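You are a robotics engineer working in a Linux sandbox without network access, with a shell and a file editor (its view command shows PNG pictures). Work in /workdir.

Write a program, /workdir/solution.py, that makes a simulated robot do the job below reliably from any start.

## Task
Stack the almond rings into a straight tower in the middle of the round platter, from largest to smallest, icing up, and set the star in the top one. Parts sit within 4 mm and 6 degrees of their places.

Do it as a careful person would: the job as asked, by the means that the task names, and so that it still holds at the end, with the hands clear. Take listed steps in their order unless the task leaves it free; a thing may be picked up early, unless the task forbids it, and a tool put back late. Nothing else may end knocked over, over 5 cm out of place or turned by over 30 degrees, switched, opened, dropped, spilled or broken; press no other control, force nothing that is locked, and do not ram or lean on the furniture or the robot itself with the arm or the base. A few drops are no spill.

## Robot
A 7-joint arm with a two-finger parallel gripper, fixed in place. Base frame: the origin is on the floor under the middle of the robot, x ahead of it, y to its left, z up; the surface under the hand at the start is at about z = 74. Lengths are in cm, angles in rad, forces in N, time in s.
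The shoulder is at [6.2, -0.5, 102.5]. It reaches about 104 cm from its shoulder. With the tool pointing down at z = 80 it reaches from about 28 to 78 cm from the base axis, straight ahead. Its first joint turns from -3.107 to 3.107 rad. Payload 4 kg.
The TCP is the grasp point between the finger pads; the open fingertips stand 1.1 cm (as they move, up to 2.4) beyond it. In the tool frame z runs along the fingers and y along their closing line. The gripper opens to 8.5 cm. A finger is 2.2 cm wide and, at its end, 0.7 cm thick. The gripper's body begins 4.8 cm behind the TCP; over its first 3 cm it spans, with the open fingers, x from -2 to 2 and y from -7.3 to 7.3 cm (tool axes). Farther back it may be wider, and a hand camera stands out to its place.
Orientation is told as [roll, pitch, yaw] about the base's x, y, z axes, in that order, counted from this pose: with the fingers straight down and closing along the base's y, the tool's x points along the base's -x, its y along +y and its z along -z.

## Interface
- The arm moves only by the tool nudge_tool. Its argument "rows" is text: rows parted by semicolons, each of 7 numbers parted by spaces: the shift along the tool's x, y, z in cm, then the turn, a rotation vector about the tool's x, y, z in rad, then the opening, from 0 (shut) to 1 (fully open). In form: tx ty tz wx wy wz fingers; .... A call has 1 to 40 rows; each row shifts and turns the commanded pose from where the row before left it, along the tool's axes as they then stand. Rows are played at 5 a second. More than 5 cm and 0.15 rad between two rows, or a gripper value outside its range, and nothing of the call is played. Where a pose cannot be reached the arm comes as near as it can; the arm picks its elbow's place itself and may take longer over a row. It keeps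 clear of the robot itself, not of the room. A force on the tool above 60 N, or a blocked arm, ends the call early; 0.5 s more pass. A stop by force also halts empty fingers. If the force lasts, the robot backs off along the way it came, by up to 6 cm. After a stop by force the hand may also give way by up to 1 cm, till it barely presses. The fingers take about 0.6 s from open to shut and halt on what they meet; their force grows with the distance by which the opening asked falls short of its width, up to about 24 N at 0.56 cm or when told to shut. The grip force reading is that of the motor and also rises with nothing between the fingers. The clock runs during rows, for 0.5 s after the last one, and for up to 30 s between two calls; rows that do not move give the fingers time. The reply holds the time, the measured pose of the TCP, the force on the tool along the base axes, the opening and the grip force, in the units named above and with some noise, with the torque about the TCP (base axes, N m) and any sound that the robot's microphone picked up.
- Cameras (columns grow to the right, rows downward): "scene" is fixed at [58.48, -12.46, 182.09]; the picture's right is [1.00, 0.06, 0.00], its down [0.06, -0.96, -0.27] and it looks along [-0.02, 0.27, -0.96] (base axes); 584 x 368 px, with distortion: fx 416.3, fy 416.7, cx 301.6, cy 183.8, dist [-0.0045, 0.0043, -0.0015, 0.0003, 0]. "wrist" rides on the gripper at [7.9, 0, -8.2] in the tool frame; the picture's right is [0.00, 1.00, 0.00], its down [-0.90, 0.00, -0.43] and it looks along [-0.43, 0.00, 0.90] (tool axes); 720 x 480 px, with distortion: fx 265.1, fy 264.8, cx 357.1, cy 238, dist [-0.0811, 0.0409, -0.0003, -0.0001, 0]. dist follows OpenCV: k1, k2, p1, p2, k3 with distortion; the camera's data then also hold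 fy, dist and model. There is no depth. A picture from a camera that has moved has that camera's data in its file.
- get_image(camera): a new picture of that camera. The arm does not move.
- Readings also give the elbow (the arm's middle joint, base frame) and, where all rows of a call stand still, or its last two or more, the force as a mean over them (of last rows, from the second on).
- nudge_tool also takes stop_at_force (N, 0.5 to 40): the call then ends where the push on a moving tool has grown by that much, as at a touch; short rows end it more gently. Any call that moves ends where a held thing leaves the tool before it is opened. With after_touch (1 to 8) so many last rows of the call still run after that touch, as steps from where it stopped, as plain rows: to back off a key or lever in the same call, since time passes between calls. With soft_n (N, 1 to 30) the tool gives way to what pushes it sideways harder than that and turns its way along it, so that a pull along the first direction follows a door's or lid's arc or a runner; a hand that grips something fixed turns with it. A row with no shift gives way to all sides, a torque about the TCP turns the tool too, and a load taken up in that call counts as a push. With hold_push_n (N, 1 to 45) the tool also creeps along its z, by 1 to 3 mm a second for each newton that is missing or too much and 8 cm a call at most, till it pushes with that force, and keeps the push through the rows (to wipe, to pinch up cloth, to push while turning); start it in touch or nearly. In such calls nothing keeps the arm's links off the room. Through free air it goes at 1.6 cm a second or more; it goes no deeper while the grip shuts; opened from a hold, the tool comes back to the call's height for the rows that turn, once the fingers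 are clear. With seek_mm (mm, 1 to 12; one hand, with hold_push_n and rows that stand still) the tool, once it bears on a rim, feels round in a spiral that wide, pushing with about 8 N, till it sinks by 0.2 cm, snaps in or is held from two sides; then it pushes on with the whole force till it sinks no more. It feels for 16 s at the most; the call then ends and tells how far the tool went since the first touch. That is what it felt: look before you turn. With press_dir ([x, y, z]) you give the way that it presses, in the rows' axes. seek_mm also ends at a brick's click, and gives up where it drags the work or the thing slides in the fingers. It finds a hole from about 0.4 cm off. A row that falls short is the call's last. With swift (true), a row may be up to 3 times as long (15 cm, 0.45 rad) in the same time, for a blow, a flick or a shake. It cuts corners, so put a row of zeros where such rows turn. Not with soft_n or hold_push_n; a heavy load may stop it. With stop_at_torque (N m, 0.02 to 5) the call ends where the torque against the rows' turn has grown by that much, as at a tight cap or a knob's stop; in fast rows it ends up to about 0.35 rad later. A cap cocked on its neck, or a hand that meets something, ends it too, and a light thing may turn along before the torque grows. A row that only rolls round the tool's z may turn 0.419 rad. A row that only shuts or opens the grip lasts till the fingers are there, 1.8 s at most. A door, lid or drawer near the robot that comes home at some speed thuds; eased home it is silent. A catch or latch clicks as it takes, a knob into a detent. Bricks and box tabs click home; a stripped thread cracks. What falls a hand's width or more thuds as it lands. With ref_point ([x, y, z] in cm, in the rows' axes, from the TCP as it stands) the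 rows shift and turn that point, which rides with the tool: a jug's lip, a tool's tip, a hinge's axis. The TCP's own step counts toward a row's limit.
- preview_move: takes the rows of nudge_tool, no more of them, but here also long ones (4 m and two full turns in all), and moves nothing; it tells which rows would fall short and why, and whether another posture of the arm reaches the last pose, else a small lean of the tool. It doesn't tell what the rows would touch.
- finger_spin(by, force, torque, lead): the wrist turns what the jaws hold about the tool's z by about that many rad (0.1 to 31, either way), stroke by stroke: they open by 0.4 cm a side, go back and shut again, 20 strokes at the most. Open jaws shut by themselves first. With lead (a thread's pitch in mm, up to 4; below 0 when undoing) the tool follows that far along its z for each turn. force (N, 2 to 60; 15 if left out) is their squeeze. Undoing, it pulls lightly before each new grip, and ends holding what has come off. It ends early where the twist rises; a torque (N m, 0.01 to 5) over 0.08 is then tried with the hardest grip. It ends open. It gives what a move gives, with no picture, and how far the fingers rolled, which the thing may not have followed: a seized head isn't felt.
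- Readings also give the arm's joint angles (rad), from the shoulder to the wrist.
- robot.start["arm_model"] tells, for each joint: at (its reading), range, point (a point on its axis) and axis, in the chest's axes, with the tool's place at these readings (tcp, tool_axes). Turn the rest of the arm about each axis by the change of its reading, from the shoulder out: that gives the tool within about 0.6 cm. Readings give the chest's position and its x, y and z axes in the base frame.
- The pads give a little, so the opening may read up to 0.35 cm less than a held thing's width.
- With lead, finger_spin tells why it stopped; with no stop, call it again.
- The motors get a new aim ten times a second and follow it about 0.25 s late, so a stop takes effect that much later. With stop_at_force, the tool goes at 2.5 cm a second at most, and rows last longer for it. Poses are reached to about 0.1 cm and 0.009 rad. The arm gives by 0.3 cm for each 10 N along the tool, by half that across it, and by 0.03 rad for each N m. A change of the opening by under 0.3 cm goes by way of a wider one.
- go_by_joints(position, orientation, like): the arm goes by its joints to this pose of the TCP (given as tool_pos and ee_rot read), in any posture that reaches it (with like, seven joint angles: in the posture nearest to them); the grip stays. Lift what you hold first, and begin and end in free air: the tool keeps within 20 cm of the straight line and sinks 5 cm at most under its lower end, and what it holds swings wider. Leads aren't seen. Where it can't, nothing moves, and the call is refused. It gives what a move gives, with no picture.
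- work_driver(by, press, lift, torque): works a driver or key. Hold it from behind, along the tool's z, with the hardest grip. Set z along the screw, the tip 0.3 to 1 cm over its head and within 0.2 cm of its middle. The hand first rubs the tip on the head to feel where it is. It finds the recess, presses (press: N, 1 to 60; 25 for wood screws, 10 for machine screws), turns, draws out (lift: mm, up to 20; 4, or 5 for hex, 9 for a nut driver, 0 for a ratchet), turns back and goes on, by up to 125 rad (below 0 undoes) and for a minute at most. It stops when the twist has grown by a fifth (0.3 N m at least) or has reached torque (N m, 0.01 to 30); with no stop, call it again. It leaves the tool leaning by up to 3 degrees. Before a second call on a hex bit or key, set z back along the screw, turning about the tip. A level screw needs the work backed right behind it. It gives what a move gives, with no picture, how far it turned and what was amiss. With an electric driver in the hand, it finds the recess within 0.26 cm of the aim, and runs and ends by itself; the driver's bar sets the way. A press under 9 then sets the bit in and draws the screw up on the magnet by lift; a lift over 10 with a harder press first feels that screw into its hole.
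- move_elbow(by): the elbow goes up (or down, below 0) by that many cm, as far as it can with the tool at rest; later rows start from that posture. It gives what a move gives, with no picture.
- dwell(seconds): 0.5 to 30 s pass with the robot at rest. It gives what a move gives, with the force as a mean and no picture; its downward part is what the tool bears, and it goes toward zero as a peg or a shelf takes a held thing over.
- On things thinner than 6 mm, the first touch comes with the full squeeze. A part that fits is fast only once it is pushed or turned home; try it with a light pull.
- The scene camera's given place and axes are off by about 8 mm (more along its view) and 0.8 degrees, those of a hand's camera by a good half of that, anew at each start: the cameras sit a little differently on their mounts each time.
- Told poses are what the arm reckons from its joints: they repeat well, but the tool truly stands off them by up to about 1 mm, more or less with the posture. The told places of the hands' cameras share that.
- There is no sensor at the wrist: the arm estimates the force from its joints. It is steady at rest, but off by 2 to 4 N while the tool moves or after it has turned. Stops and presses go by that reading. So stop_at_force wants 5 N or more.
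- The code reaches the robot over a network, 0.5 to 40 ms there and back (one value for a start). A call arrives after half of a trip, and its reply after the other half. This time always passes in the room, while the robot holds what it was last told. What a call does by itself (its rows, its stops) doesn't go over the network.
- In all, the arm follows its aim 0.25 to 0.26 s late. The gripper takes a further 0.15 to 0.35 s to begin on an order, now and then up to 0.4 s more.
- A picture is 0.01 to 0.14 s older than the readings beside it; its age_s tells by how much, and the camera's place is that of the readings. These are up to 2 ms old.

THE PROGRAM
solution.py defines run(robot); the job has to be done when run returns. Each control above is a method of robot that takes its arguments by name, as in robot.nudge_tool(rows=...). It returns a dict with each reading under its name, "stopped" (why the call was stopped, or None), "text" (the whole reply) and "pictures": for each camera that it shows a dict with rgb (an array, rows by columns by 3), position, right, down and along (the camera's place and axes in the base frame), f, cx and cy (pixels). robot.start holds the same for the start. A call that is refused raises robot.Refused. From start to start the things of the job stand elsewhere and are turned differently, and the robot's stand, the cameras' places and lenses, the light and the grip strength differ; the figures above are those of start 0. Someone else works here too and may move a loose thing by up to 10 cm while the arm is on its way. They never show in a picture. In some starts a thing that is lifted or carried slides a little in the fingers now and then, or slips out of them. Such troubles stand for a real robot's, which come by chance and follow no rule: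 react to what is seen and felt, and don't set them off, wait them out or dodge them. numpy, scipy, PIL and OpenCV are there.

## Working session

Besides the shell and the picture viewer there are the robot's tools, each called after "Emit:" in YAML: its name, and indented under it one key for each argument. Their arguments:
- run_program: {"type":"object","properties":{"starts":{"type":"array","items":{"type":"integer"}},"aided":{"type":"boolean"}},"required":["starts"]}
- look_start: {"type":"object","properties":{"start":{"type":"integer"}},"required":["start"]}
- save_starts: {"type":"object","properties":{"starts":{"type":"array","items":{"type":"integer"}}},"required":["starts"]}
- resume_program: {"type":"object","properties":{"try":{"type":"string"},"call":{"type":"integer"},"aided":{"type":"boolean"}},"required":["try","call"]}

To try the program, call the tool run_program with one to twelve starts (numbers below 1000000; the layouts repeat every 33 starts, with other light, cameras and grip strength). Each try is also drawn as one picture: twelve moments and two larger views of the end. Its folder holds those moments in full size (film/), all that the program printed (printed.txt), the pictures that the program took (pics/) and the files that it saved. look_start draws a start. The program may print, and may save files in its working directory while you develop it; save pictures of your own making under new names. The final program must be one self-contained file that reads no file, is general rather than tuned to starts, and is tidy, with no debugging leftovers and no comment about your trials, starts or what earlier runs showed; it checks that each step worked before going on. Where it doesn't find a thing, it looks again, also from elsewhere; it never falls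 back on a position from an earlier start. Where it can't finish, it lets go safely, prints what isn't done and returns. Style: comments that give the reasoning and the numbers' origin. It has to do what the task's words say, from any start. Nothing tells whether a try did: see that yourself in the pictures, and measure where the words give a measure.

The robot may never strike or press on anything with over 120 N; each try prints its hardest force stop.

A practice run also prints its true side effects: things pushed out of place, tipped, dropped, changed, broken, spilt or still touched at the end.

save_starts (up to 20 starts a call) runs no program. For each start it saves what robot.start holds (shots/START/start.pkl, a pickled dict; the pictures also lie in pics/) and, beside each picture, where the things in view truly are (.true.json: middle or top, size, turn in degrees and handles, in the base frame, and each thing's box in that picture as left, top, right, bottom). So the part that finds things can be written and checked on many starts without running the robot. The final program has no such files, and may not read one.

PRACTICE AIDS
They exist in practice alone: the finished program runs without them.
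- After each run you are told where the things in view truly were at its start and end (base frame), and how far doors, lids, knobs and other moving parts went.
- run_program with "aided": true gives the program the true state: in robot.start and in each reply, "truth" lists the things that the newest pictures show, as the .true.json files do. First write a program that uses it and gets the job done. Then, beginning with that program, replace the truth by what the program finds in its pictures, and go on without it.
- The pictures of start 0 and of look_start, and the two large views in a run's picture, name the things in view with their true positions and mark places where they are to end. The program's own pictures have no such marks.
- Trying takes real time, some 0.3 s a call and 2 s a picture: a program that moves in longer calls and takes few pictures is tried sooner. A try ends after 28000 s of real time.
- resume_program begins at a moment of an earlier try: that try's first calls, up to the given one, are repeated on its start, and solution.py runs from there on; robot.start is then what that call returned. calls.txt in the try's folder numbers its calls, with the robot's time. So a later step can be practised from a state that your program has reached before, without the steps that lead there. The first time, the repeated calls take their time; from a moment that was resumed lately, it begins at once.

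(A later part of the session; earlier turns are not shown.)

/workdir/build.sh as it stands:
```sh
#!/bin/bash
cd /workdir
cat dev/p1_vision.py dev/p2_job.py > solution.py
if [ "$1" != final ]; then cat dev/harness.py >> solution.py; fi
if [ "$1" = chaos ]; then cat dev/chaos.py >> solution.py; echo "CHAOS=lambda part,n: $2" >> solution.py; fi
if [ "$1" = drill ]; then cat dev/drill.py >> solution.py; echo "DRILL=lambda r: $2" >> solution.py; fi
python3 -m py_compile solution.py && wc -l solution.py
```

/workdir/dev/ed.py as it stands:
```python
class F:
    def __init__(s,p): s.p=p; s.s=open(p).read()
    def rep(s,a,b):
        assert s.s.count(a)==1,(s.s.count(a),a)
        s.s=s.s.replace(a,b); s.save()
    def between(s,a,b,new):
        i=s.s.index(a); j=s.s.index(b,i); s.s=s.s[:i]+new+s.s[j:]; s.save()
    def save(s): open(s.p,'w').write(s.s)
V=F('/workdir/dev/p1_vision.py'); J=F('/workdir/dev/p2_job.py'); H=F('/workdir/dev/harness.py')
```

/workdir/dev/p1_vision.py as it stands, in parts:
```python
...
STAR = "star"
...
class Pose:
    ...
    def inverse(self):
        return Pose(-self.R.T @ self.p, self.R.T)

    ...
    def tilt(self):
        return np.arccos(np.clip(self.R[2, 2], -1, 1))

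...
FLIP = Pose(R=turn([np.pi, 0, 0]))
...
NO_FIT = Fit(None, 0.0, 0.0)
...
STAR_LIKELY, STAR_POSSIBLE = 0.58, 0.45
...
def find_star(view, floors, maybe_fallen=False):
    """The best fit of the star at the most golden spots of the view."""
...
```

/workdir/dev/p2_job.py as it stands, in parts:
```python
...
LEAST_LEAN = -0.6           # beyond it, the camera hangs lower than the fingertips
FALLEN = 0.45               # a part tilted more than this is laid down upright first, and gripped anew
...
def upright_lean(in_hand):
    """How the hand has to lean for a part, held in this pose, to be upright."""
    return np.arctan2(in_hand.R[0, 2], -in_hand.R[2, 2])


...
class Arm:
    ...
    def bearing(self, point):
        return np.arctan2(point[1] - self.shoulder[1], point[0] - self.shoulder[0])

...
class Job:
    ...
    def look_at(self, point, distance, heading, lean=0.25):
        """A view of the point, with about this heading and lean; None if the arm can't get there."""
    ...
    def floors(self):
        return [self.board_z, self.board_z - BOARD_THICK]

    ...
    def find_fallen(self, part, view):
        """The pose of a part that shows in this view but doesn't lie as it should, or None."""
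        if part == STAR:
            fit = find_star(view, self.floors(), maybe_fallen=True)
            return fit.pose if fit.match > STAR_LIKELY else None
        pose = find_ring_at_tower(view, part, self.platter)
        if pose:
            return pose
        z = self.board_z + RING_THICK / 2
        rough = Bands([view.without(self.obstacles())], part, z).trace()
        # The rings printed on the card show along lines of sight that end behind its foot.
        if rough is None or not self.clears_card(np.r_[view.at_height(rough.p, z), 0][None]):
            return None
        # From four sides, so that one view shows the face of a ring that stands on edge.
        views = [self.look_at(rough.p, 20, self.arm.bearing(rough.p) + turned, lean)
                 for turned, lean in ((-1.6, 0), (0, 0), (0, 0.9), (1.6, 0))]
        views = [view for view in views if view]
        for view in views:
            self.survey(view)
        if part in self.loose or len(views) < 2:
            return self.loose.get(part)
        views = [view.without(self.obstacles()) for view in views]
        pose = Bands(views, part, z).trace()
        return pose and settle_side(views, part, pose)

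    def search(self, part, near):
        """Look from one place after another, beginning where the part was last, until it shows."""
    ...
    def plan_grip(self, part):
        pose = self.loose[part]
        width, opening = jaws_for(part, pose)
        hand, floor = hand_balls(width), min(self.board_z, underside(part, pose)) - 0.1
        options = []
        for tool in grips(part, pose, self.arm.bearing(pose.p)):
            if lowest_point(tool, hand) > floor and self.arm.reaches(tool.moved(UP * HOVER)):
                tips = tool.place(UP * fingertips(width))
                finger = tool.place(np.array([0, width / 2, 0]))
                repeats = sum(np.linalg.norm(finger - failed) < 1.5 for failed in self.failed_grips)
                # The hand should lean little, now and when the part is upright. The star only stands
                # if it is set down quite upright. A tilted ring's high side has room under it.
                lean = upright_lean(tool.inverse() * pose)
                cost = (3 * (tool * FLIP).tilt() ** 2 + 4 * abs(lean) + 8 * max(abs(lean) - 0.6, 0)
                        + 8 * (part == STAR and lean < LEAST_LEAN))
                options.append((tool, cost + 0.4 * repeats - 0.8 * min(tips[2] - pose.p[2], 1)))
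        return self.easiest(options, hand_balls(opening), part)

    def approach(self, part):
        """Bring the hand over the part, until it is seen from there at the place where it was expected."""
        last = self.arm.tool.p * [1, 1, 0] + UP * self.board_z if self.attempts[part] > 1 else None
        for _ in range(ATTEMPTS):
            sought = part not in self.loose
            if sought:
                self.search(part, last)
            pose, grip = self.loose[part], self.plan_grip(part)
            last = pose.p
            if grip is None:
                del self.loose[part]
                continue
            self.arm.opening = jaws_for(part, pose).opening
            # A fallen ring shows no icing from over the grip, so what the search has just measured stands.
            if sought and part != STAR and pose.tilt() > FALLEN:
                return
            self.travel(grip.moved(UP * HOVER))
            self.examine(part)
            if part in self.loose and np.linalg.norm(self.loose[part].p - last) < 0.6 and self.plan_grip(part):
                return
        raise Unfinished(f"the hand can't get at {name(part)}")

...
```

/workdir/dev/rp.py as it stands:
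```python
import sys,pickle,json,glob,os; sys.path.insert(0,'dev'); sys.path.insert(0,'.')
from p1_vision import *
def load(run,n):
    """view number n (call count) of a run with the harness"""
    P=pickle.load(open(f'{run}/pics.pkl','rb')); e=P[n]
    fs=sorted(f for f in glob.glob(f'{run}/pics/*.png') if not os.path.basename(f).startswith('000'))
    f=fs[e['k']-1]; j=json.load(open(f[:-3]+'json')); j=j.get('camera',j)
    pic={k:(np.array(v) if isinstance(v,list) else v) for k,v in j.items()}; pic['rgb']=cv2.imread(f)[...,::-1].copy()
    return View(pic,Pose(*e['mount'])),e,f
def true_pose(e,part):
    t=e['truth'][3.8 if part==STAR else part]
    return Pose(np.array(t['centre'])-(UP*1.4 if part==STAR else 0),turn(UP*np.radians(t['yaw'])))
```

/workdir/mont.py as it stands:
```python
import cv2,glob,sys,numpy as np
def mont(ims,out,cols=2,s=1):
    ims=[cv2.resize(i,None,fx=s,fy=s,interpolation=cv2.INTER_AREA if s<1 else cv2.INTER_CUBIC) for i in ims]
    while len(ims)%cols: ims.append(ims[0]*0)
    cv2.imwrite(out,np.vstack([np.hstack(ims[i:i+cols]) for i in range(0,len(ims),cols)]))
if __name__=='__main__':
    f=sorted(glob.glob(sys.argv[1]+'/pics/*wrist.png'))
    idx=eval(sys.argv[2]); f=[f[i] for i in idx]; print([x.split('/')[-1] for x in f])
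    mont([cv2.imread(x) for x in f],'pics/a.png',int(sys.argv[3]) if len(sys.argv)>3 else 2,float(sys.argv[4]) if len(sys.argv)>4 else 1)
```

```bash
cd /workdir; grep -v '^ *#\|find_rings\|measure_star.*False' runs/015_start3/log.txt | sed -n '22,52p' | cut -c1-150; echo; for s in 3 37 8; do echo == $s; grep -n 'TRUE\|ELBOW\|STOP\|pick -> False' runs/015_start$s/log.txt | sed 's/ e \[.*J / J /' | cut -c1-110 | tail -n +3; done
```

```text
 find_star V39 (74.96 73.96) -> Fit(P(41.61 31.88 76.16 t0.1) m0.33 s1.00) ERR [0.21, 0.88, 0.66] truetilt 88 0.5s
  measure_star V39 [42.01, 32.01, 75.66] (74.96 73.96) True -> Fit(P(42.19 32.32 76.84 t88.3) m0.97 s1.00) ERR [-0.14, 0.27, -0.02] truetilt 88 2.2s
  measure_star V39 [11.26, 45.26, 75.66] (74.96 73.96) True -> Fit(P(10.91 45.66 76.17 t16.1) m0.54 s0.31) ERR [-30.49, 14.27, 0.61] truetilt 88 2.4s
 find_star V39 (74.96 73.96) -> Fit(P(42.19 32.32 76.84 t88.3) m0.97 s1.00) ERR [-0.14, 0.27, -0.02] truetilt 88 4.7s
search -> None  7.0s
plan_grip  star -> P(41.79 31.23 78.20 t144.8) lean 0.61 twist 0.11 up -1.00 0.3s
find_star V41 (74.96 73.96) -> Fit(None m0.00 s0.00)  0.6s
measure_star V41 [42.19, 32.32, 76.84] (74.96 73.96) True -> Fit(P(42.02 31.33 76.16 t0.0) m0.39 s0.58) ERR [0.62, 0.33, 0.66] truetilt 88 1.9s
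>search  star [42.19, 32.32, 76.84]
 find_star V43 (74.96 73.96) -> Fit(P(41.85 31.78 76.16 t0.1) m0.33 s1.00) ERR [0.45, 0.79, 0.66] truetilt 88 0.3s
  measure_star V43 [42.2, 31.93, 75.66] (74.96 73.96) True -> Fit(P(42.23 32.29 76.84 t88.2) m0.99 s1.00) ERR [-0.08, 0.22, -0.02] truetilt 88 2.2s
 find_star V43 (74.96 73.96) -> Fit(P(42.23 32.29 76.84 t88.2) m0.99 s1.00) ERR [-0.08, 0.22, -0.02] truetilt 88 2.2s
search -> None  5.0s
plan_grip  star -> P(41.87 31.17 78.20 t144.5) lean 0.62 twist 0.13 up -1.00 0.3s
find_star V45 (74.96 73.96) -> Fit(None m0.00 s0.00)  0.4s
measure_star V45 [42.23, 32.29, 76.84] (74.96 73.96) True -> Fit(P(42.03 31.33 76.16 t0.1) m0.38 s0.56) ERR [0.63, 0.33, 0.66] truetilt 88 2.1s
>search  star [42.23, 32.29, 76.84]
 find_star V47 (74.96 73.96) -> Fit(P(41.85 31.77 76.16 t0.0) m0.37 s1.00) ERR [0.45, 0.77, 0.66] truetilt 88 0.3s
  measure_star V47 [42.08, 32.01, 75.66] (74.96 73.96) True -> Fit(P(42.18 32.30 76.84 t88.2) m0.93 s1.00) ERR [-0.16, 0.27, -0.02] truetilt 88 2.1s
 find_star V47 (74.96 73.96) -> Fit(P(42.18 32.30 76.84 t88.2) m0.93 s1.00) ERR [-0.16, 0.27, -0.02] truetilt 88 2.1s
search -> None  3.9s
plan_grip  star -> P(41.75 31.23 78.21 t145.3) lean 0.61 twist 0.09 up -1.00 0.3s
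find_star V49 (74.96 73.96) -> Fit(None m0.00 s0.00)  0.4s
measure_star V49 [42.18, 32.3, 76.84] (74.96 73.96) True -> Fit(P(41.95 31.90 74.98 t20.1) m0.51 s0.72) ERR [0.24, 0.54, -0.61] truetilt 88 2.1s
>search  star [42.18, 32.3, 76.84]
 find_star V51 (74.96 73.96) -> Fit(P(41.86 31.72 75.16 t0.0) m0.29 s1.00) ERR [0.46, 0.72, -0.34] truetilt 88 0.5s
  measure_star V51 [42.13, 32.18, 75.66] (74.96 73.96) True -> Fit(P(42.19 32.32 76.84 t88.2) m0.97 s1.00) ERR [-0.14, 0.28, -0.02] truetilt 88 2.1s
  measure_star V51 [9.88, 46.93, 75.66] (74.96 73.96) True -> Fit(P(8.24 47.66 75.38 t14.2) m0.52 s0.44) ERR [-33.2, 16.32, -0.16] truetilt 88 2.3s
 find_star V51 (74.96 73.96) -> Fit(P(42.19 32.32 76.84 t88.2) m0.97 s1.00) ERR [-0.14, 0.28, -0.02] truetilt 88 4.4s
search -> None  6.4s
plan_grip  star -> P(41.78 31.23 78.21 t145.1) lean 0.61 twist 0.10 up -1.00 0.3s

== 3
53:TRUE upset star [41.4, 31.0, 76.9] 88
212:TRUE after righting star [34.6, 48.9, 76.9] 88
== 37
47:TRUE upset star [45.4, -47.0, 76.9] 90
81:TRUE after righting star [43.9, -9.6, 77.6] 0
89:TRUE end star [43.9, -9.6, 77.6] 0
107:TRUE upset star [45.3, -46.8, 76.9] 88
127:ELBOW [-0.3, 1.0, 0.2, 1.6, 1.3, 0.9, -2.0] time: 174.8
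141:pick -> False  0.4s
142:TRUE after righting star [45.3, -46.8, 76.9] 88
168:TRUE after righting star [43.8, -9.6, 77.6] 0
176:TRUE end star [43.8, -9.6, 77.6] 0
196:ELBOW [-1.1, 1.0, -0.2, 0.8, -0.2, 1.3, 1.6] time: 250.4
211:TRUE upset 8.2 [43.4, -50.6, 75.6] 180
257:TRUE after righting 8.2 [34.6, -14.6, 79.1] 84
315:TRUE after righting 8.2 [44.3, -49.9, 75.6] 0
327:TRUE end 8.2 [44.3, -49.9, 75.6] 0
353:TRUE upset 13.8 [44.3, -37.7, 76.7] 170
381: #203 rows 1  t 534.3 [49.48, -40.34, 80.09] J [-0.9, 1.3, 0.4, 0.8, -1.0, 1.7, -0.6] STOP stopped in row 
385:pick -> False  0.6s
386:TRUE after righting 13.8 [44.6, -37.8, 76.7] 170
437:TRUE after righting 13.8 [43.5, -38.6, 76.8] 10
439:ELBOW [-0.3, 1.3, 0.2, 0.5, 0.5, 1.8, -2.1] time: 633.4
466:TRUE end 13.8 [43.5, -38.6, 76.8] 10
484:ELBOW [-1.3, 1.2, -0.2, 1.0, -0.9, 1.0, 1.9] time: 679.9
500:TRUE upset 5.8 [38.2, -12.4, 75.6] 180
547:TRUE after righting 5.8 [51.8, -49.0, 75.6] 0
561:TRUE end 5.8 [51.8, -49.0, 75.6] 0
587:TRUE upset 11.4 [38.9, -15.2, 76.3] 173
637:TRUE after righting 11.4 [35.1, -55.3, 75.6] 0
649:TRUE end 11.4 [35.1, -55.3, 75.6] 0
670: #348 rows 9 G t 959.6 [37.73, -53.71, 79.44] J [-1.5, 1.5, -0.1, 0.6, -0.9, 1.7, 2.2] STOP stopped in row
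676:TRUE upset 7.4 [36.4, -55.0, 76.3] 168
715:ELBOW [-0.6, 0.8, 0.3, 1.6, 0.9, 0.5, -1.8] time: 1035.7
730:TRUE after righting 7.4 [35.3, -13.7, 78.7] 90
782:TRUE after righting 7.4 [37.7, -15.3, 75.6] 0
790:TRUE end 7.4 [37.7, -15.3, 75.6] 0
== 8
46:TRUE upset star [49.9, 6.2, 76.9] 88
78:TRUE after righting star [56.1, -34.3, 77.6] 0
80:ELBOW [-0.1, 1.2, 0.2, 0.8, 0.6, 1.6, -2.1] time: 122.5
95:TRUE end star [56.1, -34.3, 77.6] 0
113:TRUE upset star [55.1, 21.5, 76.9] 88
147:TRUE after righting star [56.1, -34.1, 77.6] 0
156:TRUE end star [56.1, -34.1, 77.6] 0
181:TRUE upset 8.2 [51.4, -36.0, 75.6] 180
212:ELBOW [-0.8, 0.9, -0.3, 1.0, 0.0, 1.3, 1.7] time: 311.5
286:TRUE after righting 8.2 [36.2, 4.0, 75.6] 180
338:TRUE after righting 8.2 [49.0, -38.6, 76.3] 9
353:TRUE end 8.2 [49.0, -38.6, 76.3] 9
379:TRUE upset 13.8 [56.8, 21.1, 76.8] 180
431:ELBOW [0.9, 1.2, 0.3, 0.9, 0.6, 1.4, -2.1] time: 669.1
446:TRUE after righting 13.8 [44.8, -16.3, 76.3] 6
463:TRUE end 13.8 [44.8, -16.3, 76.3] 6
489:TRUE upset 5.8 [44.4, 1.6, 75.6] 180
526: #275 rows 9 G t 808.0 [59.71, -39.81, 79.23] J [-1.1, 1.5, -0.4, 0.5, -0.6, 1.5, 2.0] STOP stopped in row
532:TRUE after righting 5.8 [59.7, -41.8, 75.6] 0
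546:TRUE end 5.8 [59.7, -41.8, 75.6] 0
573:TRUE upset 11.4 [45.0, 1.3, 76.3] 173
639:TRUE after righting 11.4 [56.2, 23.6, 76.3] 7
641:ELBOW [-0.0, 1.2, -0.1, 0.6, -0.7, 1.7, 2.1] time: 1010.0
659:TRUE end 11.4 [56.2, 23.6, 76.3] 7
678: #355 rows 9 G t 1057.4 [57.3, -39.11, 79.88] J [-1.1, 1.4, 0.1, 0.6, -1.1, 1.7, 2.2] STOP stopped in row 
684:TRUE upset 7.4 [56.7, -40.9, 76.8] 180
694:ELBOW [-0.6, 1.1, 0.5, 0.7, -0.4, 1.4, -1.4] time: 1082.6
889:ELBOW [0.0, 0.9, -0.3, 1.1, 0.3, 1.2, 1.4] time: 1472.4
1109:pick -> False  0.2s
1110:TRUE after righting 7.4 [56.7, -40.9, 76.8] 180
1310:ELBOW [-0.0, 0.9, 0.3, 1.1, -0.2, 1.2, -1.4] time: 2248.7
```

```bash
cd /workdir && python3 - <<'E'
import re,glob
for f in sorted(glob.glob('runs/01[45]_*/log.txt')):
    last=None;up=None
    for l in open(f):
        if 'plan_grip' in l and ' up ' in l: up=re.search(r'up (\S+)',l).group(1)
        if 'plan_laying' in l: last=re.search(r'lean.*tilt \S+',l); last=last and last.group(0)
        if l.startswith('TRUE') and last and 'end' not in l:
            w=l.split(); print(f[5:16],'u',up,last,'|',w[1],l.split('[')[0].split()[-1],'->',w[-1]); last=None
E
```

```text
014_start3/ u 2.49 lean 1.25 twist -1.08 tilt 71 | upset 8.2 -> 180
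014_start37 u 2.44 lean 1.15 twist 1.75 tilt 74 | upset 8.2 -> 180
014_start37 u -2.14 lean 0.95 twist 0.11 tilt 68 | after 8.2 -> 90
014_start37 u 2.44 lean 1.15 twist 1.75 tilt 74 | after 8.2 -> 0
014_start37 u 2.44 lean 1.15 twist 1.71 tilt 74 | upset 13.8 -> 171
014_start37 u 2.29 lean 1.45 twist 0.54 tilt 48 | after 13.8 -> 0
014_start37 u -2.19 lean 0.95 twist 1.64 tilt 71 | upset 5.8 -> 180
014_start8/ u 2.44 lean 1.05 twist -1.62 tilt 80 | upset 8.2 -> 180
015_start3/ u -1.00 lean 0.60 twist -2.20 tilt 23 | after star -> 88
015_start37 u -0.70 lean 0.60 twist 0.06 tilt 6 | after star -> 0
015_start37 u -0.55 lean 0.55 twist -0.11 tilt 0 | after star -> 0
015_start37 u 2.44 lean 1.25 twist 1.41 tilt 68 | upset 8.2 -> 180
015_start37 u -2.14 lean 0.95 twist 0.19 tilt 68 | after 8.2 -> 84
015_start37 u 2.44 lean 1.25 twist 1.41 tilt 68 | after 8.2 -> 0
015_start37 u 2.44 lean 1.15 twist 1.71 tilt 74 | upset 13.8 -> 170
015_start37 u 2.14 lean 1.05 twist -1.60 tilt 63 | after 13.8 -> 10
015_start37 u -2.18 lean 0.95 twist -0.34 tilt 70 | upset 5.8 -> 180
015_start37 u 2.49 lean 1.05 twist 1.50 tilt 83 | after 5.8 -> 0
015_start37 u -2.14 lean 0.95 twist 0.41 tilt 68 | upset 11.4 -> 173
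015_start37 u 2.19 lean 1.05 twist 1.24 tilt 66 | after 11.4 -> 0
015_start37 u 2.55 lean 1.25 twist 1.56 tilt 74 | upset 7.4 -> 168
015_start37 u -2.44 lean 0.95 twist -0.09 tilt 85 | after 7.4 -> 90
015_start37 u -1.00 lean 0.60 twist 0.44 tilt 23 | after 7.4 -> 0
015_start8/ u 0.90 lean 0.90 twist -1.70 tilt 0 | after star -> 0
015_start8/ u 0.95 lean 0.95 twist -1.70 tilt 0 | after star -> 0
015_start8/ u 2.45 lean 1.05 twist -1.56 tilt 80 | upset 8.2 -> 180
015_start8/ u -2.44 lean 0.95 twist -0.33 tilt 85 | after 8.2 -> 180
015_start8/ u 2.44 lean 1.05 twist 1.72 tilt 80 | after 8.2 -> 9
015_start8/ u 2.44 lean 1.05 twist 1.59 tilt 80 | upset 13.8 -> 180
015_start8/ u -2.14 lean 0.95 twist 0.27 tilt 68 | after 13.8 -> 6
015_start8/ u -2.18 lean 0.95 twist -0.58 tilt 70 | upset 5.8 -> 180
015_start8/ u 2.49 lean 1.05 twist 1.50 tilt 83 | after 5.8 -> 0
015_start8/ u -2.14 lean 0.95 twist -0.10 tilt 68 | upset 11.4 -> 173
015_start8/ u 2.14 lean 1.05 twist 1.59 tilt 63 | after 11.4 -> 7
015_start8/ u 2.54 lean 1.15 twist 1.52 tilt 80 | upset 7.4 -> 180
```

```bash
cd /workdir && python3 - <<'E'
import sys; sys.path.insert(0,'dev')
from ed import *
J.rep('''                # The hand should lean little, now and when the part is upright. The star only stands
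                # if it is set down quite upright. A tilted ring's high side has room under it.
                lean = upright_lean(tool.inverse() * pose)
                cost = (3 * (tool * FLIP).tilt() ** 2 + 4 * abs(lean) + 8 * max(abs(lean) - 0.6, 0)
                        + 8 * (part == STAR and lean < LEAST_LEAN))
''','''                # The hand should lean little, now and when the part is upright, and then not with its
                # camera below it. A tilted ring's high side has room under it.
                lean = upright_lean(tool.inverse() * pose)
                cost = 3 * (tool * FLIP).tilt() ** 2 + 4 * abs(lean) + 8 * max(abs(lean) - 0.6, 0) + 8 * (lean < LEAST_LEAN)
''')
J.rep('''            fit = find_star(view, self.floors(), maybe_fallen=True)
            return fit.pose if fit.match > STAR_LIKELY else None
''','''            fit = find_star(view, self.floors(), maybe_fallen=True)
            if fit.match > STAR_LIKELY:
                view = self.look_at(fit.pose.p, 18, self.arm.bearing(fit.pose.p))
                fit = find_star(view, self.floors(), maybe_fallen=True) if view else NO_FIT
            return fit.pose if fit.match > STAR_LIKELY else None
''')
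J.rep('''            # A fallen ring shows no icing from over the grip, so what the search has just measured stands.
            if sought and part != STAR and pose.tilt() > FALLEN:''','''            # A fallen part shows badly from over the grip, so what the search has just measured stands.
            if sought and pose.tilt() > FALLEN:''')
E
./build.sh chaos "n<1 and (part==STAR or part in (12.2,9.8,8.2,6.6,5.8,5.0))"
```

```text
1616 solution.py
```

Emit:
run_program:
  starts: [1,27,35,40,53,61]
  aided: true

```text
start 1: the program ran to its end; ended at 938 s after 411 calls; force stops 0; side effects: none; picture: runs/016_start1/film.png
truly, at the start (base frame, cm): cake platter middle [43.7, 41.4, 75.6], turned -45.0 degrees; almond ring middle [10.1, 58.0, 75.6], turned -45.0 degrees; almond ring middle [49.0, 18.4, 75.6], turned -8.0 degrees; almond ring middle [72.2, 18.7, 75.6], turned 29.0 degrees; almond ring middle [33.1, 57.6, 75.6], turned 66.0 degrees; almond ring middle [65.6, -0.9, 75.4], turned -8.0 degrees; almond ring middle [22.5, 69.7, 75.6], turned 140.0 degrees; almond ring middle [60.3, 31.2, 75.6], turned 177.0 degrees; almond ring middle [19.3, 47.2, 75.6], turned 141.0 degrees; almond ring middle [28.2, 34.3, 75.6], turned -109.0 degrees; almond ring middle [10.1, 58.0, 75.6], turned -72.0 degrees; almond ring middle [49.0, 18.4, 75.6], turned -35.0 degrees; almond ring middle [72.2, 18.7, 75.6], turned 2.0 degrees; almond ring middle [33.1, 57.6, 75.6], turned 39.0 degrees; star topper middle [35.2, 25.0, 77.6], turned 174.0 degrees; grey work board middle [40.5, 38.2, 74.5], turned -45.0 degrees
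truly, at the end (base frame, cm): cake platter middle [43.7, 41.4, 75.6], turned -45.0 degrees; almond ring middle [43.7, 41.5, 76.8], turned -75.0 degrees; almond ring middle [43.7, 41.4, 78.0], turned 16.0 degrees; almond ring middle [43.7, 41.5, 79.2], turned 68.0 degrees; almond ring middle [43.7, 41.5, 80.4], turned 57.0 degrees; almond ring middle [43.7, 41.5, 81.6], turned 14.0 degrees; almond ring middle [43.8, 41.5, 82.8], turned 147.0 degrees; almond ring middle [43.7, 41.6, 84.0], turned -158.0 degrees; almond ring middle [43.7, 41.7, 85.2], turned 103.0 degrees; almond ring middle [43.6, 41.7, 86.4], turned 139.0 degrees; almond ring middle [43.0, 42.1, 87.6], turned -112.0 degrees; almond ring middle [45.5, 28.7, 75.6], turned 13.0 degrees; almond ring middle [72.2, 18.7, 75.6], turned 2.0 degrees; almond ring middle [33.1, 57.7, 75.6], turned 39.0 degrees; star topper middle [35.2, 25.0, 77.6], turned 174.0 degrees; grey work board middle [40.5, 38.2, 74.5], turned -45.0 degrees
Stopped: the 6.6 cm ring wouldn't stay in the hand or in its place.
Not in place: the 6.6 cm ring, the 5.8 cm ring, the 5.0 cm ring, the star.
attempts {12.2: 2, 9.8: 2, 8.2: 2, 6.6: 11} searches 15 doubted set() cpu 280

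start 27: the program ran to its end; ended at 1011 s after 493 calls; force stops 0; side effects: ring topper is still touched; picture: runs/016_start27/film.png
truly, at the start (base frame, cm): cake platter middle [50.1, -16.2, 75.6], turned -91.0 degrees; almond ring middle [38.5, 19.5, 75.6], turned -91.0 degrees; almond ring middle [37.4, -36.0, 75.6], turned -54.0 degrees; almond ring middle [53.7, -52.4, 75.6], turned -17.0 degrees; almond ring middle [54.3, 2.8, 75.6], turned 20.0 degrees; almond ring middle [36.8, -59.8, 75.6], turned 165.0 degrees; almond ring middle [55.5, 18.8, 75.6], turned 94.0 degrees; almond ring middle [54.4, -35.2, 75.6], turned 131.0 degrees; almond ring middle [37.3, 3.0, 75.6], turned 168.0 degrees; almond ring middle [34.2, -10.0, 75.6], turned -155.0 degrees; almond ring middle [38.5, 19.5, 75.6], turned -118.0 degrees; almond ring middle [37.4, -36.0, 75.6], turned -81.0 degrees; almond ring middle [53.7, -52.4, 75.6], turned -44.0 degrees; almond ring middle [54.3, 2.8, 75.6], turned -7.0 degrees; star topper middle [27.4, 1.1, 76.6], turned 29.0 degrees; grey work board middle [45.6, -16.1, 74.5], turned -91.0 degrees
truly, at the end (base frame, cm): cake platter middle [44.0, -20.8, 75.6], turned -92.0 degrees; almond ring middle [44.1, -20.8, 76.8], turned -141.0 degrees; almond ring middle [44.1, -20.8, 78.0], turned -27.0 degrees; almond ring middle [44.0, -20.8, 79.2], turned -4.0 degrees; almond ring middle [43.9, -20.8, 80.4], turned -32.0 degrees; almond ring middle [44.0, -20.8, 81.6], turned -153.0 degrees; almond ring middle [44.0, -20.8, 82.8], turned 46.0 degrees; almond ring middle [44.0, -20.8, 84.0], turned 95.0 degrees; almond ring middle [44.1, -20.8, 85.2], turned 148.0 degrees; almond ring middle [44.2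, -20.7, 86.4], turned -175.0 degrees; almond ring middle [44.2, -20.6, 87.6], turned -174.0 degrees; almond ring middle [44.2, -20.6, 88.8], turned -55.0 degrees; almond ring middle [44.3, -20.6, 90.0], turned -26.0 degrees; almond ring middle [44.2, -20.6, 91.2], turned -96.0 degrees
Stopped: the star is nowhere to be seen.
Not in place: the star.
attempts {12.2: 3, 11.4: 2, 9.8: 3, 8.2: 2, 6.6: 2, 5.8: 2, 5.0: 3, 'star': 2} searches 10 doubted set() cpu 235

start 35: the program ran to its end; ended at 931 s after 348 calls; force stops 0; side effects: none; picture: runs/016_start35/film.png
truly, at the start (base frame, cm): cake platter middle [40.3, 35.7, 75.6], turned -46.0 degrees; almond ring middle [7.1, 53.0, 75.6], turned -46.0 degrees; almond ring middle [45.2, 12.6, 75.6], turned -9.0 degrees; almond ring middle [68.3, 12.3, 75.6], turned 28.0 degrees; almond ring middle [30.1, 52.1, 75.6], turned 65.0 degrees; almond ring middle [61.3, -6.9, 75.4], turned -127.0 degrees; almond ring middle [19.7, 64.4, 75.6], turned 139.0 degrees; almond ring middle [57.7, 26.5, 75.6], turned -74.0 degrees; almond ring middle [17.8, 40.4, 75.6], turned -147.0 degrees; almond ring middle [24.6, 28.9, 75.6], turned -110.0 degrees; almond ring middle [7.1, 53.0, 75.6], turned -73.0 degrees; almond ring middle [45.2, 12.6, 75.6], turned -36.0 degrees; almond ring middle [68.3, 12.3, 75.6], turned 1.0 degrees; almond ring middle [30.1, 52.1, 75.6], turned 38.0 degrees; star topper middle [29.5, 18.3, 77.6], turned 178.0 degrees
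truly, at the end (base frame, cm): cake platter middle [39.3, 29.7, 75.6], turned -49.0 degrees; almond ring middle [39.4, 29.8, 80.4], turned 46.0 degrees; almond ring middle [61.3, -6.9, 75.4], turned -127.0 degrees; almond ring middle [19.7, 64.4, 75.6], turned 139.0 degrees; almond ring middle [57.7, 26.5, 75.6], turned -74.0 degrees; almond ring middle [17.8, 40.4, 75.6], turned -147.0 degrees; almond ring middle [24.6, 28.9, 75.6], turned -110.0 degrees; almond ring middle [7.1, 53.0, 75.6], turned -73.0 degrees; almond ring middle [68.3, 12.3, 75.6], turned 1.0 degrees; almond ring middle [30.1, 52.1, 75.6], turned 38.0 degrees; star topper middle [29.5, 18.3, 77.6], turned 178.0 degrees; grey work board middle [37.1, 32.5, 74.5], turned -46.0 degrees
Stopped: the 11.4 cm ring wouldn't stay in the hand or in its place.
Not in place: the 11.4 cm ring, the 10.6 cm ring, the 9.8 cm ring, the 9.0 cm ring, the 8.2 cm ring, the 7.4 cm ring, the 6.6 cm ring, the 5.8 cm ring, the 5.0 cm ring, the star.
attempts {12.2: 2, 11.4: 11} searches 14 doubted set() cpu 340

start 40: the program ran to its end; ended at 728 s after 405 calls; force stops 0; side effects: none; picture: runs/016_start40/film.png
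truly, at the start (base frame, cm): cake platter middle [45.9, 38.9, 75.6], turned -45.0 degrees; almond ring middle [12.4, 55.5, 75.6], turned -45.0 degrees; almond ring middle [51.3, 15.9, 75.6], turned -8.0 degrees; almond ring middle [74.4, 16.2, 75.6], turned 29.0 degrees; almond ring middle [35.3, 55.2, 75.6], turned 66.0 degrees; almond ring middle [62.6, 3.9, 75.6], turned 103.0 degrees; almond ring middle [24.7, 67.2, 75.6], turned 140.0 degrees; almond ring middle [62.6, 28.7, 75.6], turned 177.0 degrees; almond ring middle [20.8, 43.8, 75.6], turned 50.0 degrees; almond ring middle [30.4, 31.8, 75.6], turned -109.0 degrees; almond ring middle [12.4, 55.5, 75.6], turned -72.0 degrees; almond ring middle [51.3, 15.9, 75.6], turned -35.0 degrees; almond ring middle [74.4, 16.2, 75.6], turned 2.0 degrees; almond ring middle [35.3, 55.2, 75.6], turned 39.0 degrees; star topper middle [38.0, 26.0, 77.6], turned 146.0 degrees; grey work board middle [42.8, 35.7, 74.5], turned -45.0 degrees
truly, at the end (base frame, cm): cake platter middle [45.9, 38.9, 75.6], turned -45.0 degrees; almond ring middle [46.0, 38.9, 76.8], turned -84.0 degrees; almond ring middle [45.9, 38.9, 78.0], turned 14.0 degrees; almond ring middle [46.0, 39.0, 79.2], turned 55.0 degrees; almond ring middle [46.0, 38.9, 80.4], turned 66.0 degrees; almond ring middle [45.9, 38.9, 81.6], turned 148.0 degrees; almond ring middle [46.0, 39.0, 82.8], turned 104.0 degrees; almond ring middle [46.0, 39.0, 84.0], turned -166.0 degrees; almond ring middle [45.9, 38.9, 85.2], turned 23.0 degrees; almond ring middle [45.9, 38.9, 86.4], turned 171.0 degrees; almond ring middle [45.9, 38.9, 87.6], turned -113.0 degrees; almond ring middle [46.0, 38.9, 88.8], turned -2.0 degrees; almond ring middle [45.9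, 38.9, 90.0], turned 26.0 degrees; almond ring middle [45.9, 39.0, 91.2], turned 27.0 degrees; star topper middle [45.9, 39.0, 93.2], turned 136.0 degrees; grey work board middle [42.8, 35.7, 74.5], turned -45.0 degrees
All rings and the star are in place.
attempts {13.0: 2, 12.2: 4, 9.8: 2, 8.2: 3, 6.6: 2, 5.8: 2, 5.0: 2, 'star': 2} searches 9 doubted {13.0} cpu 135

start 53: the program ran to its end; ended at 624 s after 362 calls; force stops 0; side effects: none; picture: runs/016_start53/film.png
truly, at the start (base frame, cm): cake platter middle [50.4, 40.7, 75.6], turned -45.0 degrees; almond ring middle [16.7, 57.2, 75.6], turned -45.0 degrees; almond ring middle [55.9, 17.8, 75.6], turned -8.0 degrees; almond ring middle [79.0, 18.1, 75.6], turned 29.0 degrees; almond ring middle [39.7, 56.9, 75.6], turned 66.0 degrees; almond ring middle [73.0, -1.7, 75.4], turned 108.0 degrees; almond ring middle [29.0, 68.9, 75.6], turned 140.0 degrees; almond ring middle [67.1, 30.6, 75.6], turned 177.0 degrees; almond ring middle [27.8, 44.8, 75.6], turned -146.0 degrees; almond ring middle [34.9, 33.6, 75.6], turned -109.0 degrees; almond ring middle [16.7, 57.2, 75.6], turned -72.0 degrees; almond ring middle [55.9, 17.8, 75.6], turned -35.0 degrees; almond ring middle [79.0, 18.1, 75.6], turned 2.0 degrees; almond ring middle [39.7, 56.9, 75.6], turned 39.0 degrees; star topper middle [39.6, 22.6, 77.6], turned -140.0 degrees; grey work board middle [47.3, 37.5, 74.5], turned -45.0 degrees
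truly, at the end (base frame, cm): cake platter middle [50.8, 34.8, 75.6], turned -43.0 degrees; almond ring middle [50.8, 34.8, 76.8], turned -83.0 degrees; almond ring middle [50.8, 34.9, 78.0], turned -1.0 degrees; almond ring middle [50.9, 34.9, 79.2], turned -23.0 degrees; almond ring middle [50.8, 34.9, 80.4], turned 55.0 degrees; almond ring middle [50.8, 34.9, 81.6], turned 136.0 degrees; almond ring middle [50.8, 34.9, 82.8], turned 164.0 degrees; almond ring middle [50.8, 35.0, 84.0], turned -166.0 degrees; almond ring middle [50.8, 34.9, 85.2], turned -177.0 degrees; almond ring middle [50.8, 34.8, 86.4], turned -114.0 degrees; almond ring middle [50.8, 34.8, 87.6], turned -111.0 degrees; almond ring middle [50.9, 34.9, 88.8], turned -17.0 degrees; almond ring middle [50.8, 34.8, 90.0], turned 16.0 degrees; almond ring middle [50.8, 34.9, 91.2], turned 13.0 degrees; star topper middle [50.7, 34.8, 93.2], turned 136.0 degrees; grey work board middle [47.3, 37.5, 74.5], turned -45.0 degrees
All rings and the star are in place.
attempts {12.2: 2, 9.8: 2, 8.2: 2, 6.6: 2, 5.8: 2, 5.0: 2, 'star': 4} searches 9 doubted set() cpu 95

start 61: the program ran to its end; ended at 1997 s after 866 calls; force stops 0; side effects: none; picture: runs/016_start61/film.png
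truly, at the start (base frame, cm): cake platter middle [49.1, -8.4, 75.6], turned -89.0 degrees; almond ring middle [36.5, 26.9, 75.6], turned -89.0 degrees; almond ring middle [36.9, -28.6, 75.6], turned -52.0 degrees; almond ring middle [53.7, -44.5, 75.6], turned -15.0 degrees; almond ring middle [52.7, 10.7, 75.6], turned 22.0 degrees; almond ring middle [36.6, -54.0, 75.4], turned -19.0 degrees; almond ring middle [53.5, 26.7, 75.6], turned 96.0 degrees; almond ring middle [53.9, -27.3, 75.6], turned 133.0 degrees; almond ring middle [35.7, 10.4, 75.6], turned 170.0 degrees; almond ring middle [33.0, -2.7, 75.6], turned -153.0 degrees; almond ring middle [36.5, 26.9, 75.6], turned -116.0 degrees; almond ring middle [36.9, -28.6, 75.6], turned -79.0 degrees; almond ring middle [53.7, -44.5, 75.6], turned -42.0 degrees; almond ring middle [52.7, 10.7, 75.6], turned -5.0 degrees; star topper middle [31.0, -42.8, 77.6], turned -7.0 degrees; grey work board middle [44.6, -8.5, 74.5], turned -89.0 degrees
truly, at the end (base frame, cm): cake platter middle [49.1, -8.4, 75.6], turned -89.0 degrees; almond ring middle [49.1, -8.4, 76.8], turned -144.0 degrees; almond ring middle [49.0, -8.4, 78.0], turned -25.0 degrees; almond ring middle [49.1, -8.4, 79.2], turned 32.0 degrees; almond ring middle [49.1, -8.5, 80.4], turned -3.0 degrees; almond ring middle [49.1, -8.5, 81.6], turned -3.0 degrees; almond ring middle [49.1, -8.5, 82.8], turned 47.0 degrees; almond ring middle [49.1, -8.5, 84.0], turned 157.0 degrees; almond ring middle [49.2, -8.4, 85.2], turned 148.0 degrees; almond ring middle [49.2, -8.3, 86.4], turned 157.0 degrees; almond ring middle [49.1, -8.4, 87.6], turned -173.0 degrees; almond ring middle [49.1, -8.5, 88.8], turned -118.0 degrees; almond ring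 middle [49.0, -8.4, 90.0], turned 16.0 degrees; almond ring middle [52.5, 0.6, 76.5], turned 50.0 degrees; star topper middle [31.0, -42.8, 77.6], turned -7.0 degrees; grey work board middle [44.6, -8.5, 74.5], turned -89.0 degrees
Stopped: the 5.0 cm ring wouldn't stay in the hand or in its place.
Not in place: the 5.0 cm ring, the star.
attempts {12.2: 3, 9.8: 2, 8.2: 3, 7.4: 2, 6.6: 4, 5.8: 2, 5.0: 11} searches 20 doubted {7.4} cpu 485
```

```bash
cd /workdir; for s in 1 27 35 40 53 61; do echo == $s; grep 'DROP' runs/016_start$s/log.txt | cut -c1-90 | sed 's/DROP //; s/ k [0-9]* [0-9]*//' | tr '\n' '|'; echo; done; echo; echo ==== 35; f=runs/016_start35/log.txt; N=$(grep -n '>advance  11.4' $f | head -1 | cut -d: -f1); tail -n +$N $f | grep -v '^ *#.*[^P]  $\|star' | head -36 | cut -c1-150
```

```text
== 1
12.2 at r4 z9 -> r3.2 z80.4 tilt 0|9.8 at r3 z13 -> r3.0 z84.0 tilt 0|8.2 at r12 z14 -> r11.7 z76.3 tilt 10|6.6 at r1 z17 -> r2.3 z88.8 tilt 0|
== 27
12.2 at r2 z9 -> r5.8 z79.2 tilt 40|9.8 at r4 z12 -> r8.1 z79.5 tilt 60|8.2 at r3 z15 -> r0.3 z86.4 tilt 0|6.6 at r13 z13 -> r15.5 z75.6 tilt 0|5.8 at r28 z9 -> r29.9 z75.6 tilt 0|5.0 at r3 z19 -> r11.5 z75.6 tilt 180|star at r23 z11 -> r34.6 z16.4 tilt 49|
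== 35
12.2 at r17 z8 -> r22.9 z75.6 tilt 0|
== 40
12.2 at r11 z8 -> r10.2 z78.3 tilt 27|9.8 at r13 z8 -> r17.8 z75.6 tilt 0|8.2 at r5 z14 -> r14.1 z75.6 tilt 180|6.6 at r21 z8 -> r22.8 z75.6 tilt 0|5.8 at r14 z14 -> r17.5 z75.6 tilt 0|5.0 at r12 z14 -> r14.8 z75.6 tilt 0|star at r11 z15 -> r10.9 z77.6 tilt 0|
== 53
12.2 at r5 z9 -> r0.5 z80.4 tilt 0|9.8 at r4 z13 -> r0.1 z84.0 tilt 0|8.2 at r3 z15 -> r0.3 z86.4 tilt 0|6.6 at r16 z10 -> r17.1 z75.6 tilt 0|5.8 at r27 z9 -> r24.1 z75.6 tilt 0|5.0 at r0 z20 -> r1.2 z91.2 tilt 0|star at r3 z22 -> r12.2 z76.3 tilt 109|
== 61
12.2 at r1 z9 -> r8.0 z78.7 tilt 32|9.8 at r7 z12 -> r13.5 z76.2 tilt 7|8.2 at r5 z14 -> r8.1 z78.7 tilt 59|6.6 at r1 z17 -> r1.7 z88.8 tilt 0|5.8 at r12 z15 -> r11.7 z75.6 tilt 0|5.0 at r1 z19 -> r10.4 z76.3 tilt 159|

==== 35
>advance  11.40
 >search  11.40 None
  find_rings V120 (..) 75.60 -> {9.8}  2.9s
  find_rings V122 (..) 75.60 -> {10.6}  2.1s
  find_rings V124 (..) 75.60 -> {9.8}  3.7s
  find_rings V126 (..) 75.60 -> {7.4 9.0}  2.9s
  find_ring_at_tower V126 11.40 [39.19, 29.78, 76.2] -> None  0.1s
  trace  -> P(-0.40 47.41 78.86 t113.0) ERR [-61.7, 54.31, 3.46] truetilt 9 0.7s
  find_rings V128 (..) 75.60 -> {7.4}  0.8s
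  find_rings V130 (..) 75.60 -> {7.4}  1.7s
  find_rings V132 (..) 75.60 -> {9.0 10.6 7.4}  1.4s
  find_rings V134 (..) 75.60 -> {}  1.9s
  trace  -> P(-13.59 25.72 78.25 t52.9) ERR [-74.89, 32.62, 2.85] truetilt 9 1.4s
  settle_side (V128 V130 V132 V134) 11.40 P(-13.59 25.72 78.25 t52.9) -> None  0.0s
ELBOW [1.7, 0.6, -0.1, 1.6, 0.0, 0.9, 1.6] time: 281.2
tool_pos: [-1.21, 47.17, 88.64]
ee_rot: [-0.004, -0.004, 0.174]
contact_force: [-1.0, -0.1, 2.1]
wrist_torque: [-0.65, -0.61, 0.27]
gripper_width: 3.04
grasp_force: 0.1
joint angles: [1.68
  find_rings V137 (..) 75.60 -> {7.4 9.0 8.2}  1.3s
  find_ring_at_tower V137 11.40 [39.19, 29.78, 76.2] -> None  1.6s
  trace  -> P(13.22 33.71 78.92 t111.1) ERR [-48.08, 40.61, 3.52] truetilt 9 0.5s
  find_rings V139 (..) 75.60 -> {9.0 8.2}  1.2s
  find_rings V141 (..) 75.60 -> {9.0 8.2}  1.5s
  find_rings V143 (..) 75.60 -> {9.0 8.2}  1.5s
  find_rings V145 (..) 75.60 -> {7.4 9.0}  1.7s
  trace  -> None  1.1s
  find_rings V147 (..) 75.60 -> {8.2 9.0 6.6}  1.6s
  find_ring_at_tower V147 11.40 [39.19, 29.78, 76.2] -> None  6.7s
  trace  -> P(23.35 23.38 79.01 t108.2) ERR [-37.95, 30.28, 3.61] truetilt 9 0.5s
  find_rings V149 (..) 75.60 -> {8.2}  1.2s
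  find_rings V151 (..) 75.60 -> {9.0 8.2 6.6}  1.1s
  find_rings V153 (..) 75.60 -> {9.0 8.2 6.6}  1.2s
```

```bash
cd /workdir && f=runs/016_start35/log.txt; grep -n 'find_rings.*11\.4\|measure_ring V[0-9]* 11.4\|plan_grip  11.4\|>advance  11.4\|pick ->\|find_ring_at.*-> P\|settle.*-> P\|STOP\|platter_stayed.*False' $f | tail -n +8 | cut -c1-160 | head -44; python3 - <<'E'
import sys; sys.path.insert(0,'dev')
from rp import *
from mont import mont
ims=[cv2.imread(load('runs/016_start35',n)[2]) for n in (120,122,124)]+[cv2.resize(cv2.imread(sorted(glob.glob('runs/016_start35/film/*'))[-1]),(720,480))]
mont(ims,'pics/a.png',2,.8)
E
```

```text
174: pick -> True  0.3s
201: pick -> True  0.3s
223:>advance  11.40
324:  settle_side (V149 V151 V153 V155) 11.40 P(23.00 22.15 79.24 t87.9) -> P(23.00 22.15 79.24 t87.9) ERR [-38.3, 29.05, 3.84] truetilt 9 0.1s
326: plan_grip  11.40 -> None None 0.1s
355:  settle_side (V159 V161 V163 V165) 11.40 P(22.76 22.31 79.25 t90.1) -> P(22.76 22.31 79.25 t90.1) ERR [-38.54, 29.21, 3.85] truetilt 9 0.1s
357: plan_grip  11.40 -> P(21.11 26.59 82.13 t142.1) lean 0.66 twist -0.29 up -2.14 0.2s
359:  plan_grip  11.40 -> P(21.11 26.59 82.13 t142.1) lean 0.66 twist -0.29 up -2.14 0.2s
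367: pick -> False  0.3s
369:>advance  11.40
370: plan_grip  11.40 -> P(21.11 26.59 82.13 t142.1) lean 0.66 twist -0.29 up -2.14 0.2s
376: measure_ring V174 11.40 P(22.76 22.31 79.25 t90.1) -> Fit(P(23.75 22.81 79.54 t3.5) m0.18 s0.99) ERR [-37.55, 29.71, 4.14] truetilt 9 0.7s
404:  settle_side (V178 V180 V182 V184) 11.40 P(23.40 21.21 79.25 t89.9) -> P(23.40 21.21 79.25 t90.1) ERR [-37.9, 28.11, 3.85] truetilt 9 0.1s
406: plan_grip  11.40 -> P(22.25 25.51 82.34 t140.7) lean 0.69 twist -0.33 up -2.14 0.4s
408:  plan_grip  11.40 -> P(22.25 25.51 82.34 t140.7) lean 0.69 twist -0.33 up -2.14 0.3s
416: pick -> False  0.4s
418:>advance  11.40
419: plan_grip  11.40 -> P(22.25 25.51 82.34 t140.7) lean 0.69 twist -0.33 up -2.14 0.4s
425: measure_ring V193 11.40 P(23.40 21.21 79.25 t90.1) -> Fit(P(23.01 22.57 79.81 t9.5) m0.16 s0.76) ERR [-38.29, 29.47, 4.41] truetilt 9 0.7s
454:  settle_side (V197 V199 V201 V203) 11.40 P(23.18 21.48 79.26 t90.3) -> P(23.18 21.48 79.26 t90.3) ERR [-38.12, 28.38, 3.86] truetilt 9 0.1s
456: plan_grip  11.40 -> P(21.34 26.43 80.47 t147.6) lean 0.57 twist -0.35 up -2.14 0.4s
458:  plan_grip  11.40 -> P(21.34 26.43 80.47 t147.6) lean 0.57 twist -0.35 up -2.14 0.4s
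466: pick -> False  0.4s
468:>advance  11.40
469: plan_grip  11.40 -> P(21.90 25.77 82.30 t141.2) lean 0.68 twist -0.32 up -2.14 0.3s
475: measure_ring V212 11.40 P(23.18 21.48 79.26 t90.3) -> Fit(P(23.50 22.22 78.78 t14.9) m0.12 s0.76) ERR [-37.8, 29.12, 3.38] truetilt 9 0.8s
504:  settle_side (V216 V218 V220 V222) 11.40 P(22.94 22.02 79.25 t89.2) -> P(22.94 22.02 79.25 t90.8) ERR [-38.36, 28.92, 3.85] truetilt 9 0.1s
506: plan_grip  11.40 -> P(21.31 26.30 82.15 t142.8) lean 0.65 twist -0.28 up -2.14 0.3s
508:  plan_grip  11.40 -> P(21.31 26.30 82.15 t142.8) lean 0.65 twist -0.28 up -2.14 0.3s
516: pick -> False  0.4s
518:>advance  11.40
519: plan_grip  11.40 -> P(21.31 26.30 82.15 t142.8) lean 0.65 twist -0.28 up -2.14 0.2s
525: measure_ring V231 11.40 P(22.94 22.02 79.25 t90.8) -> Fit(P(23.30 22.47 78.81 t5.5) m0.16 s0.83) ERR [-38.0, 29.37, 3.41] truetilt 9 0.5s
553:  settle_side (V235 V237 V239 V241) 11.40 P(23.49 21.13 79.25 t89.0) -> P(23.49 21.13 79.25 t91.0) ERR [-37.81, 28.03, 3.85] truetilt 9 0.1s
555: plan_grip  11.40 -> P(27.00 19.59 83.07 t134.9) lean 0.79 twist -0.09 up -2.14 0.3s
557:  plan_grip  11.40 -> P(27.00 19.59 83.07 t134.9) lean 0.79 twist -0.09 up -2.14 0.3s
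565: pick -> False  0.4s
567:>advance  11.40
568: plan_grip  11.40 -> P(22.30 25.40 82.36 t141.6) lean 0.67 twist -0.32 up -2.14 0.4s
574: measure_ring V250 11.40 P(23.49 21.13 79.25 t91.0) -> Fit(P(24.19 22.44 79.79 t15.7) m0.15 s0.73) ERR [-37.11, 29.34, 4.39] truetilt 9 0.6s
603:  settle_side (V254 V256 V258 V260) 11.40 P(23.27 21.42 79.25 t89.3) -> P(23.27 21.42 79.25 t90.7) ERR [-38.03, 28.32, 3.85] truetilt 9 0.1s
605: plan_grip  11.40 -> P(22.04 25.69 82.34 t141.2) lean 0.68 twist -0.32 up -2.14 0.3s
607:  plan_grip  11.40 -> P(22.04 25.69 82.34 t141.2) lean 0.68 twist -0.32 up -2.14 0.2s
615: pick -> False  0.3s
```

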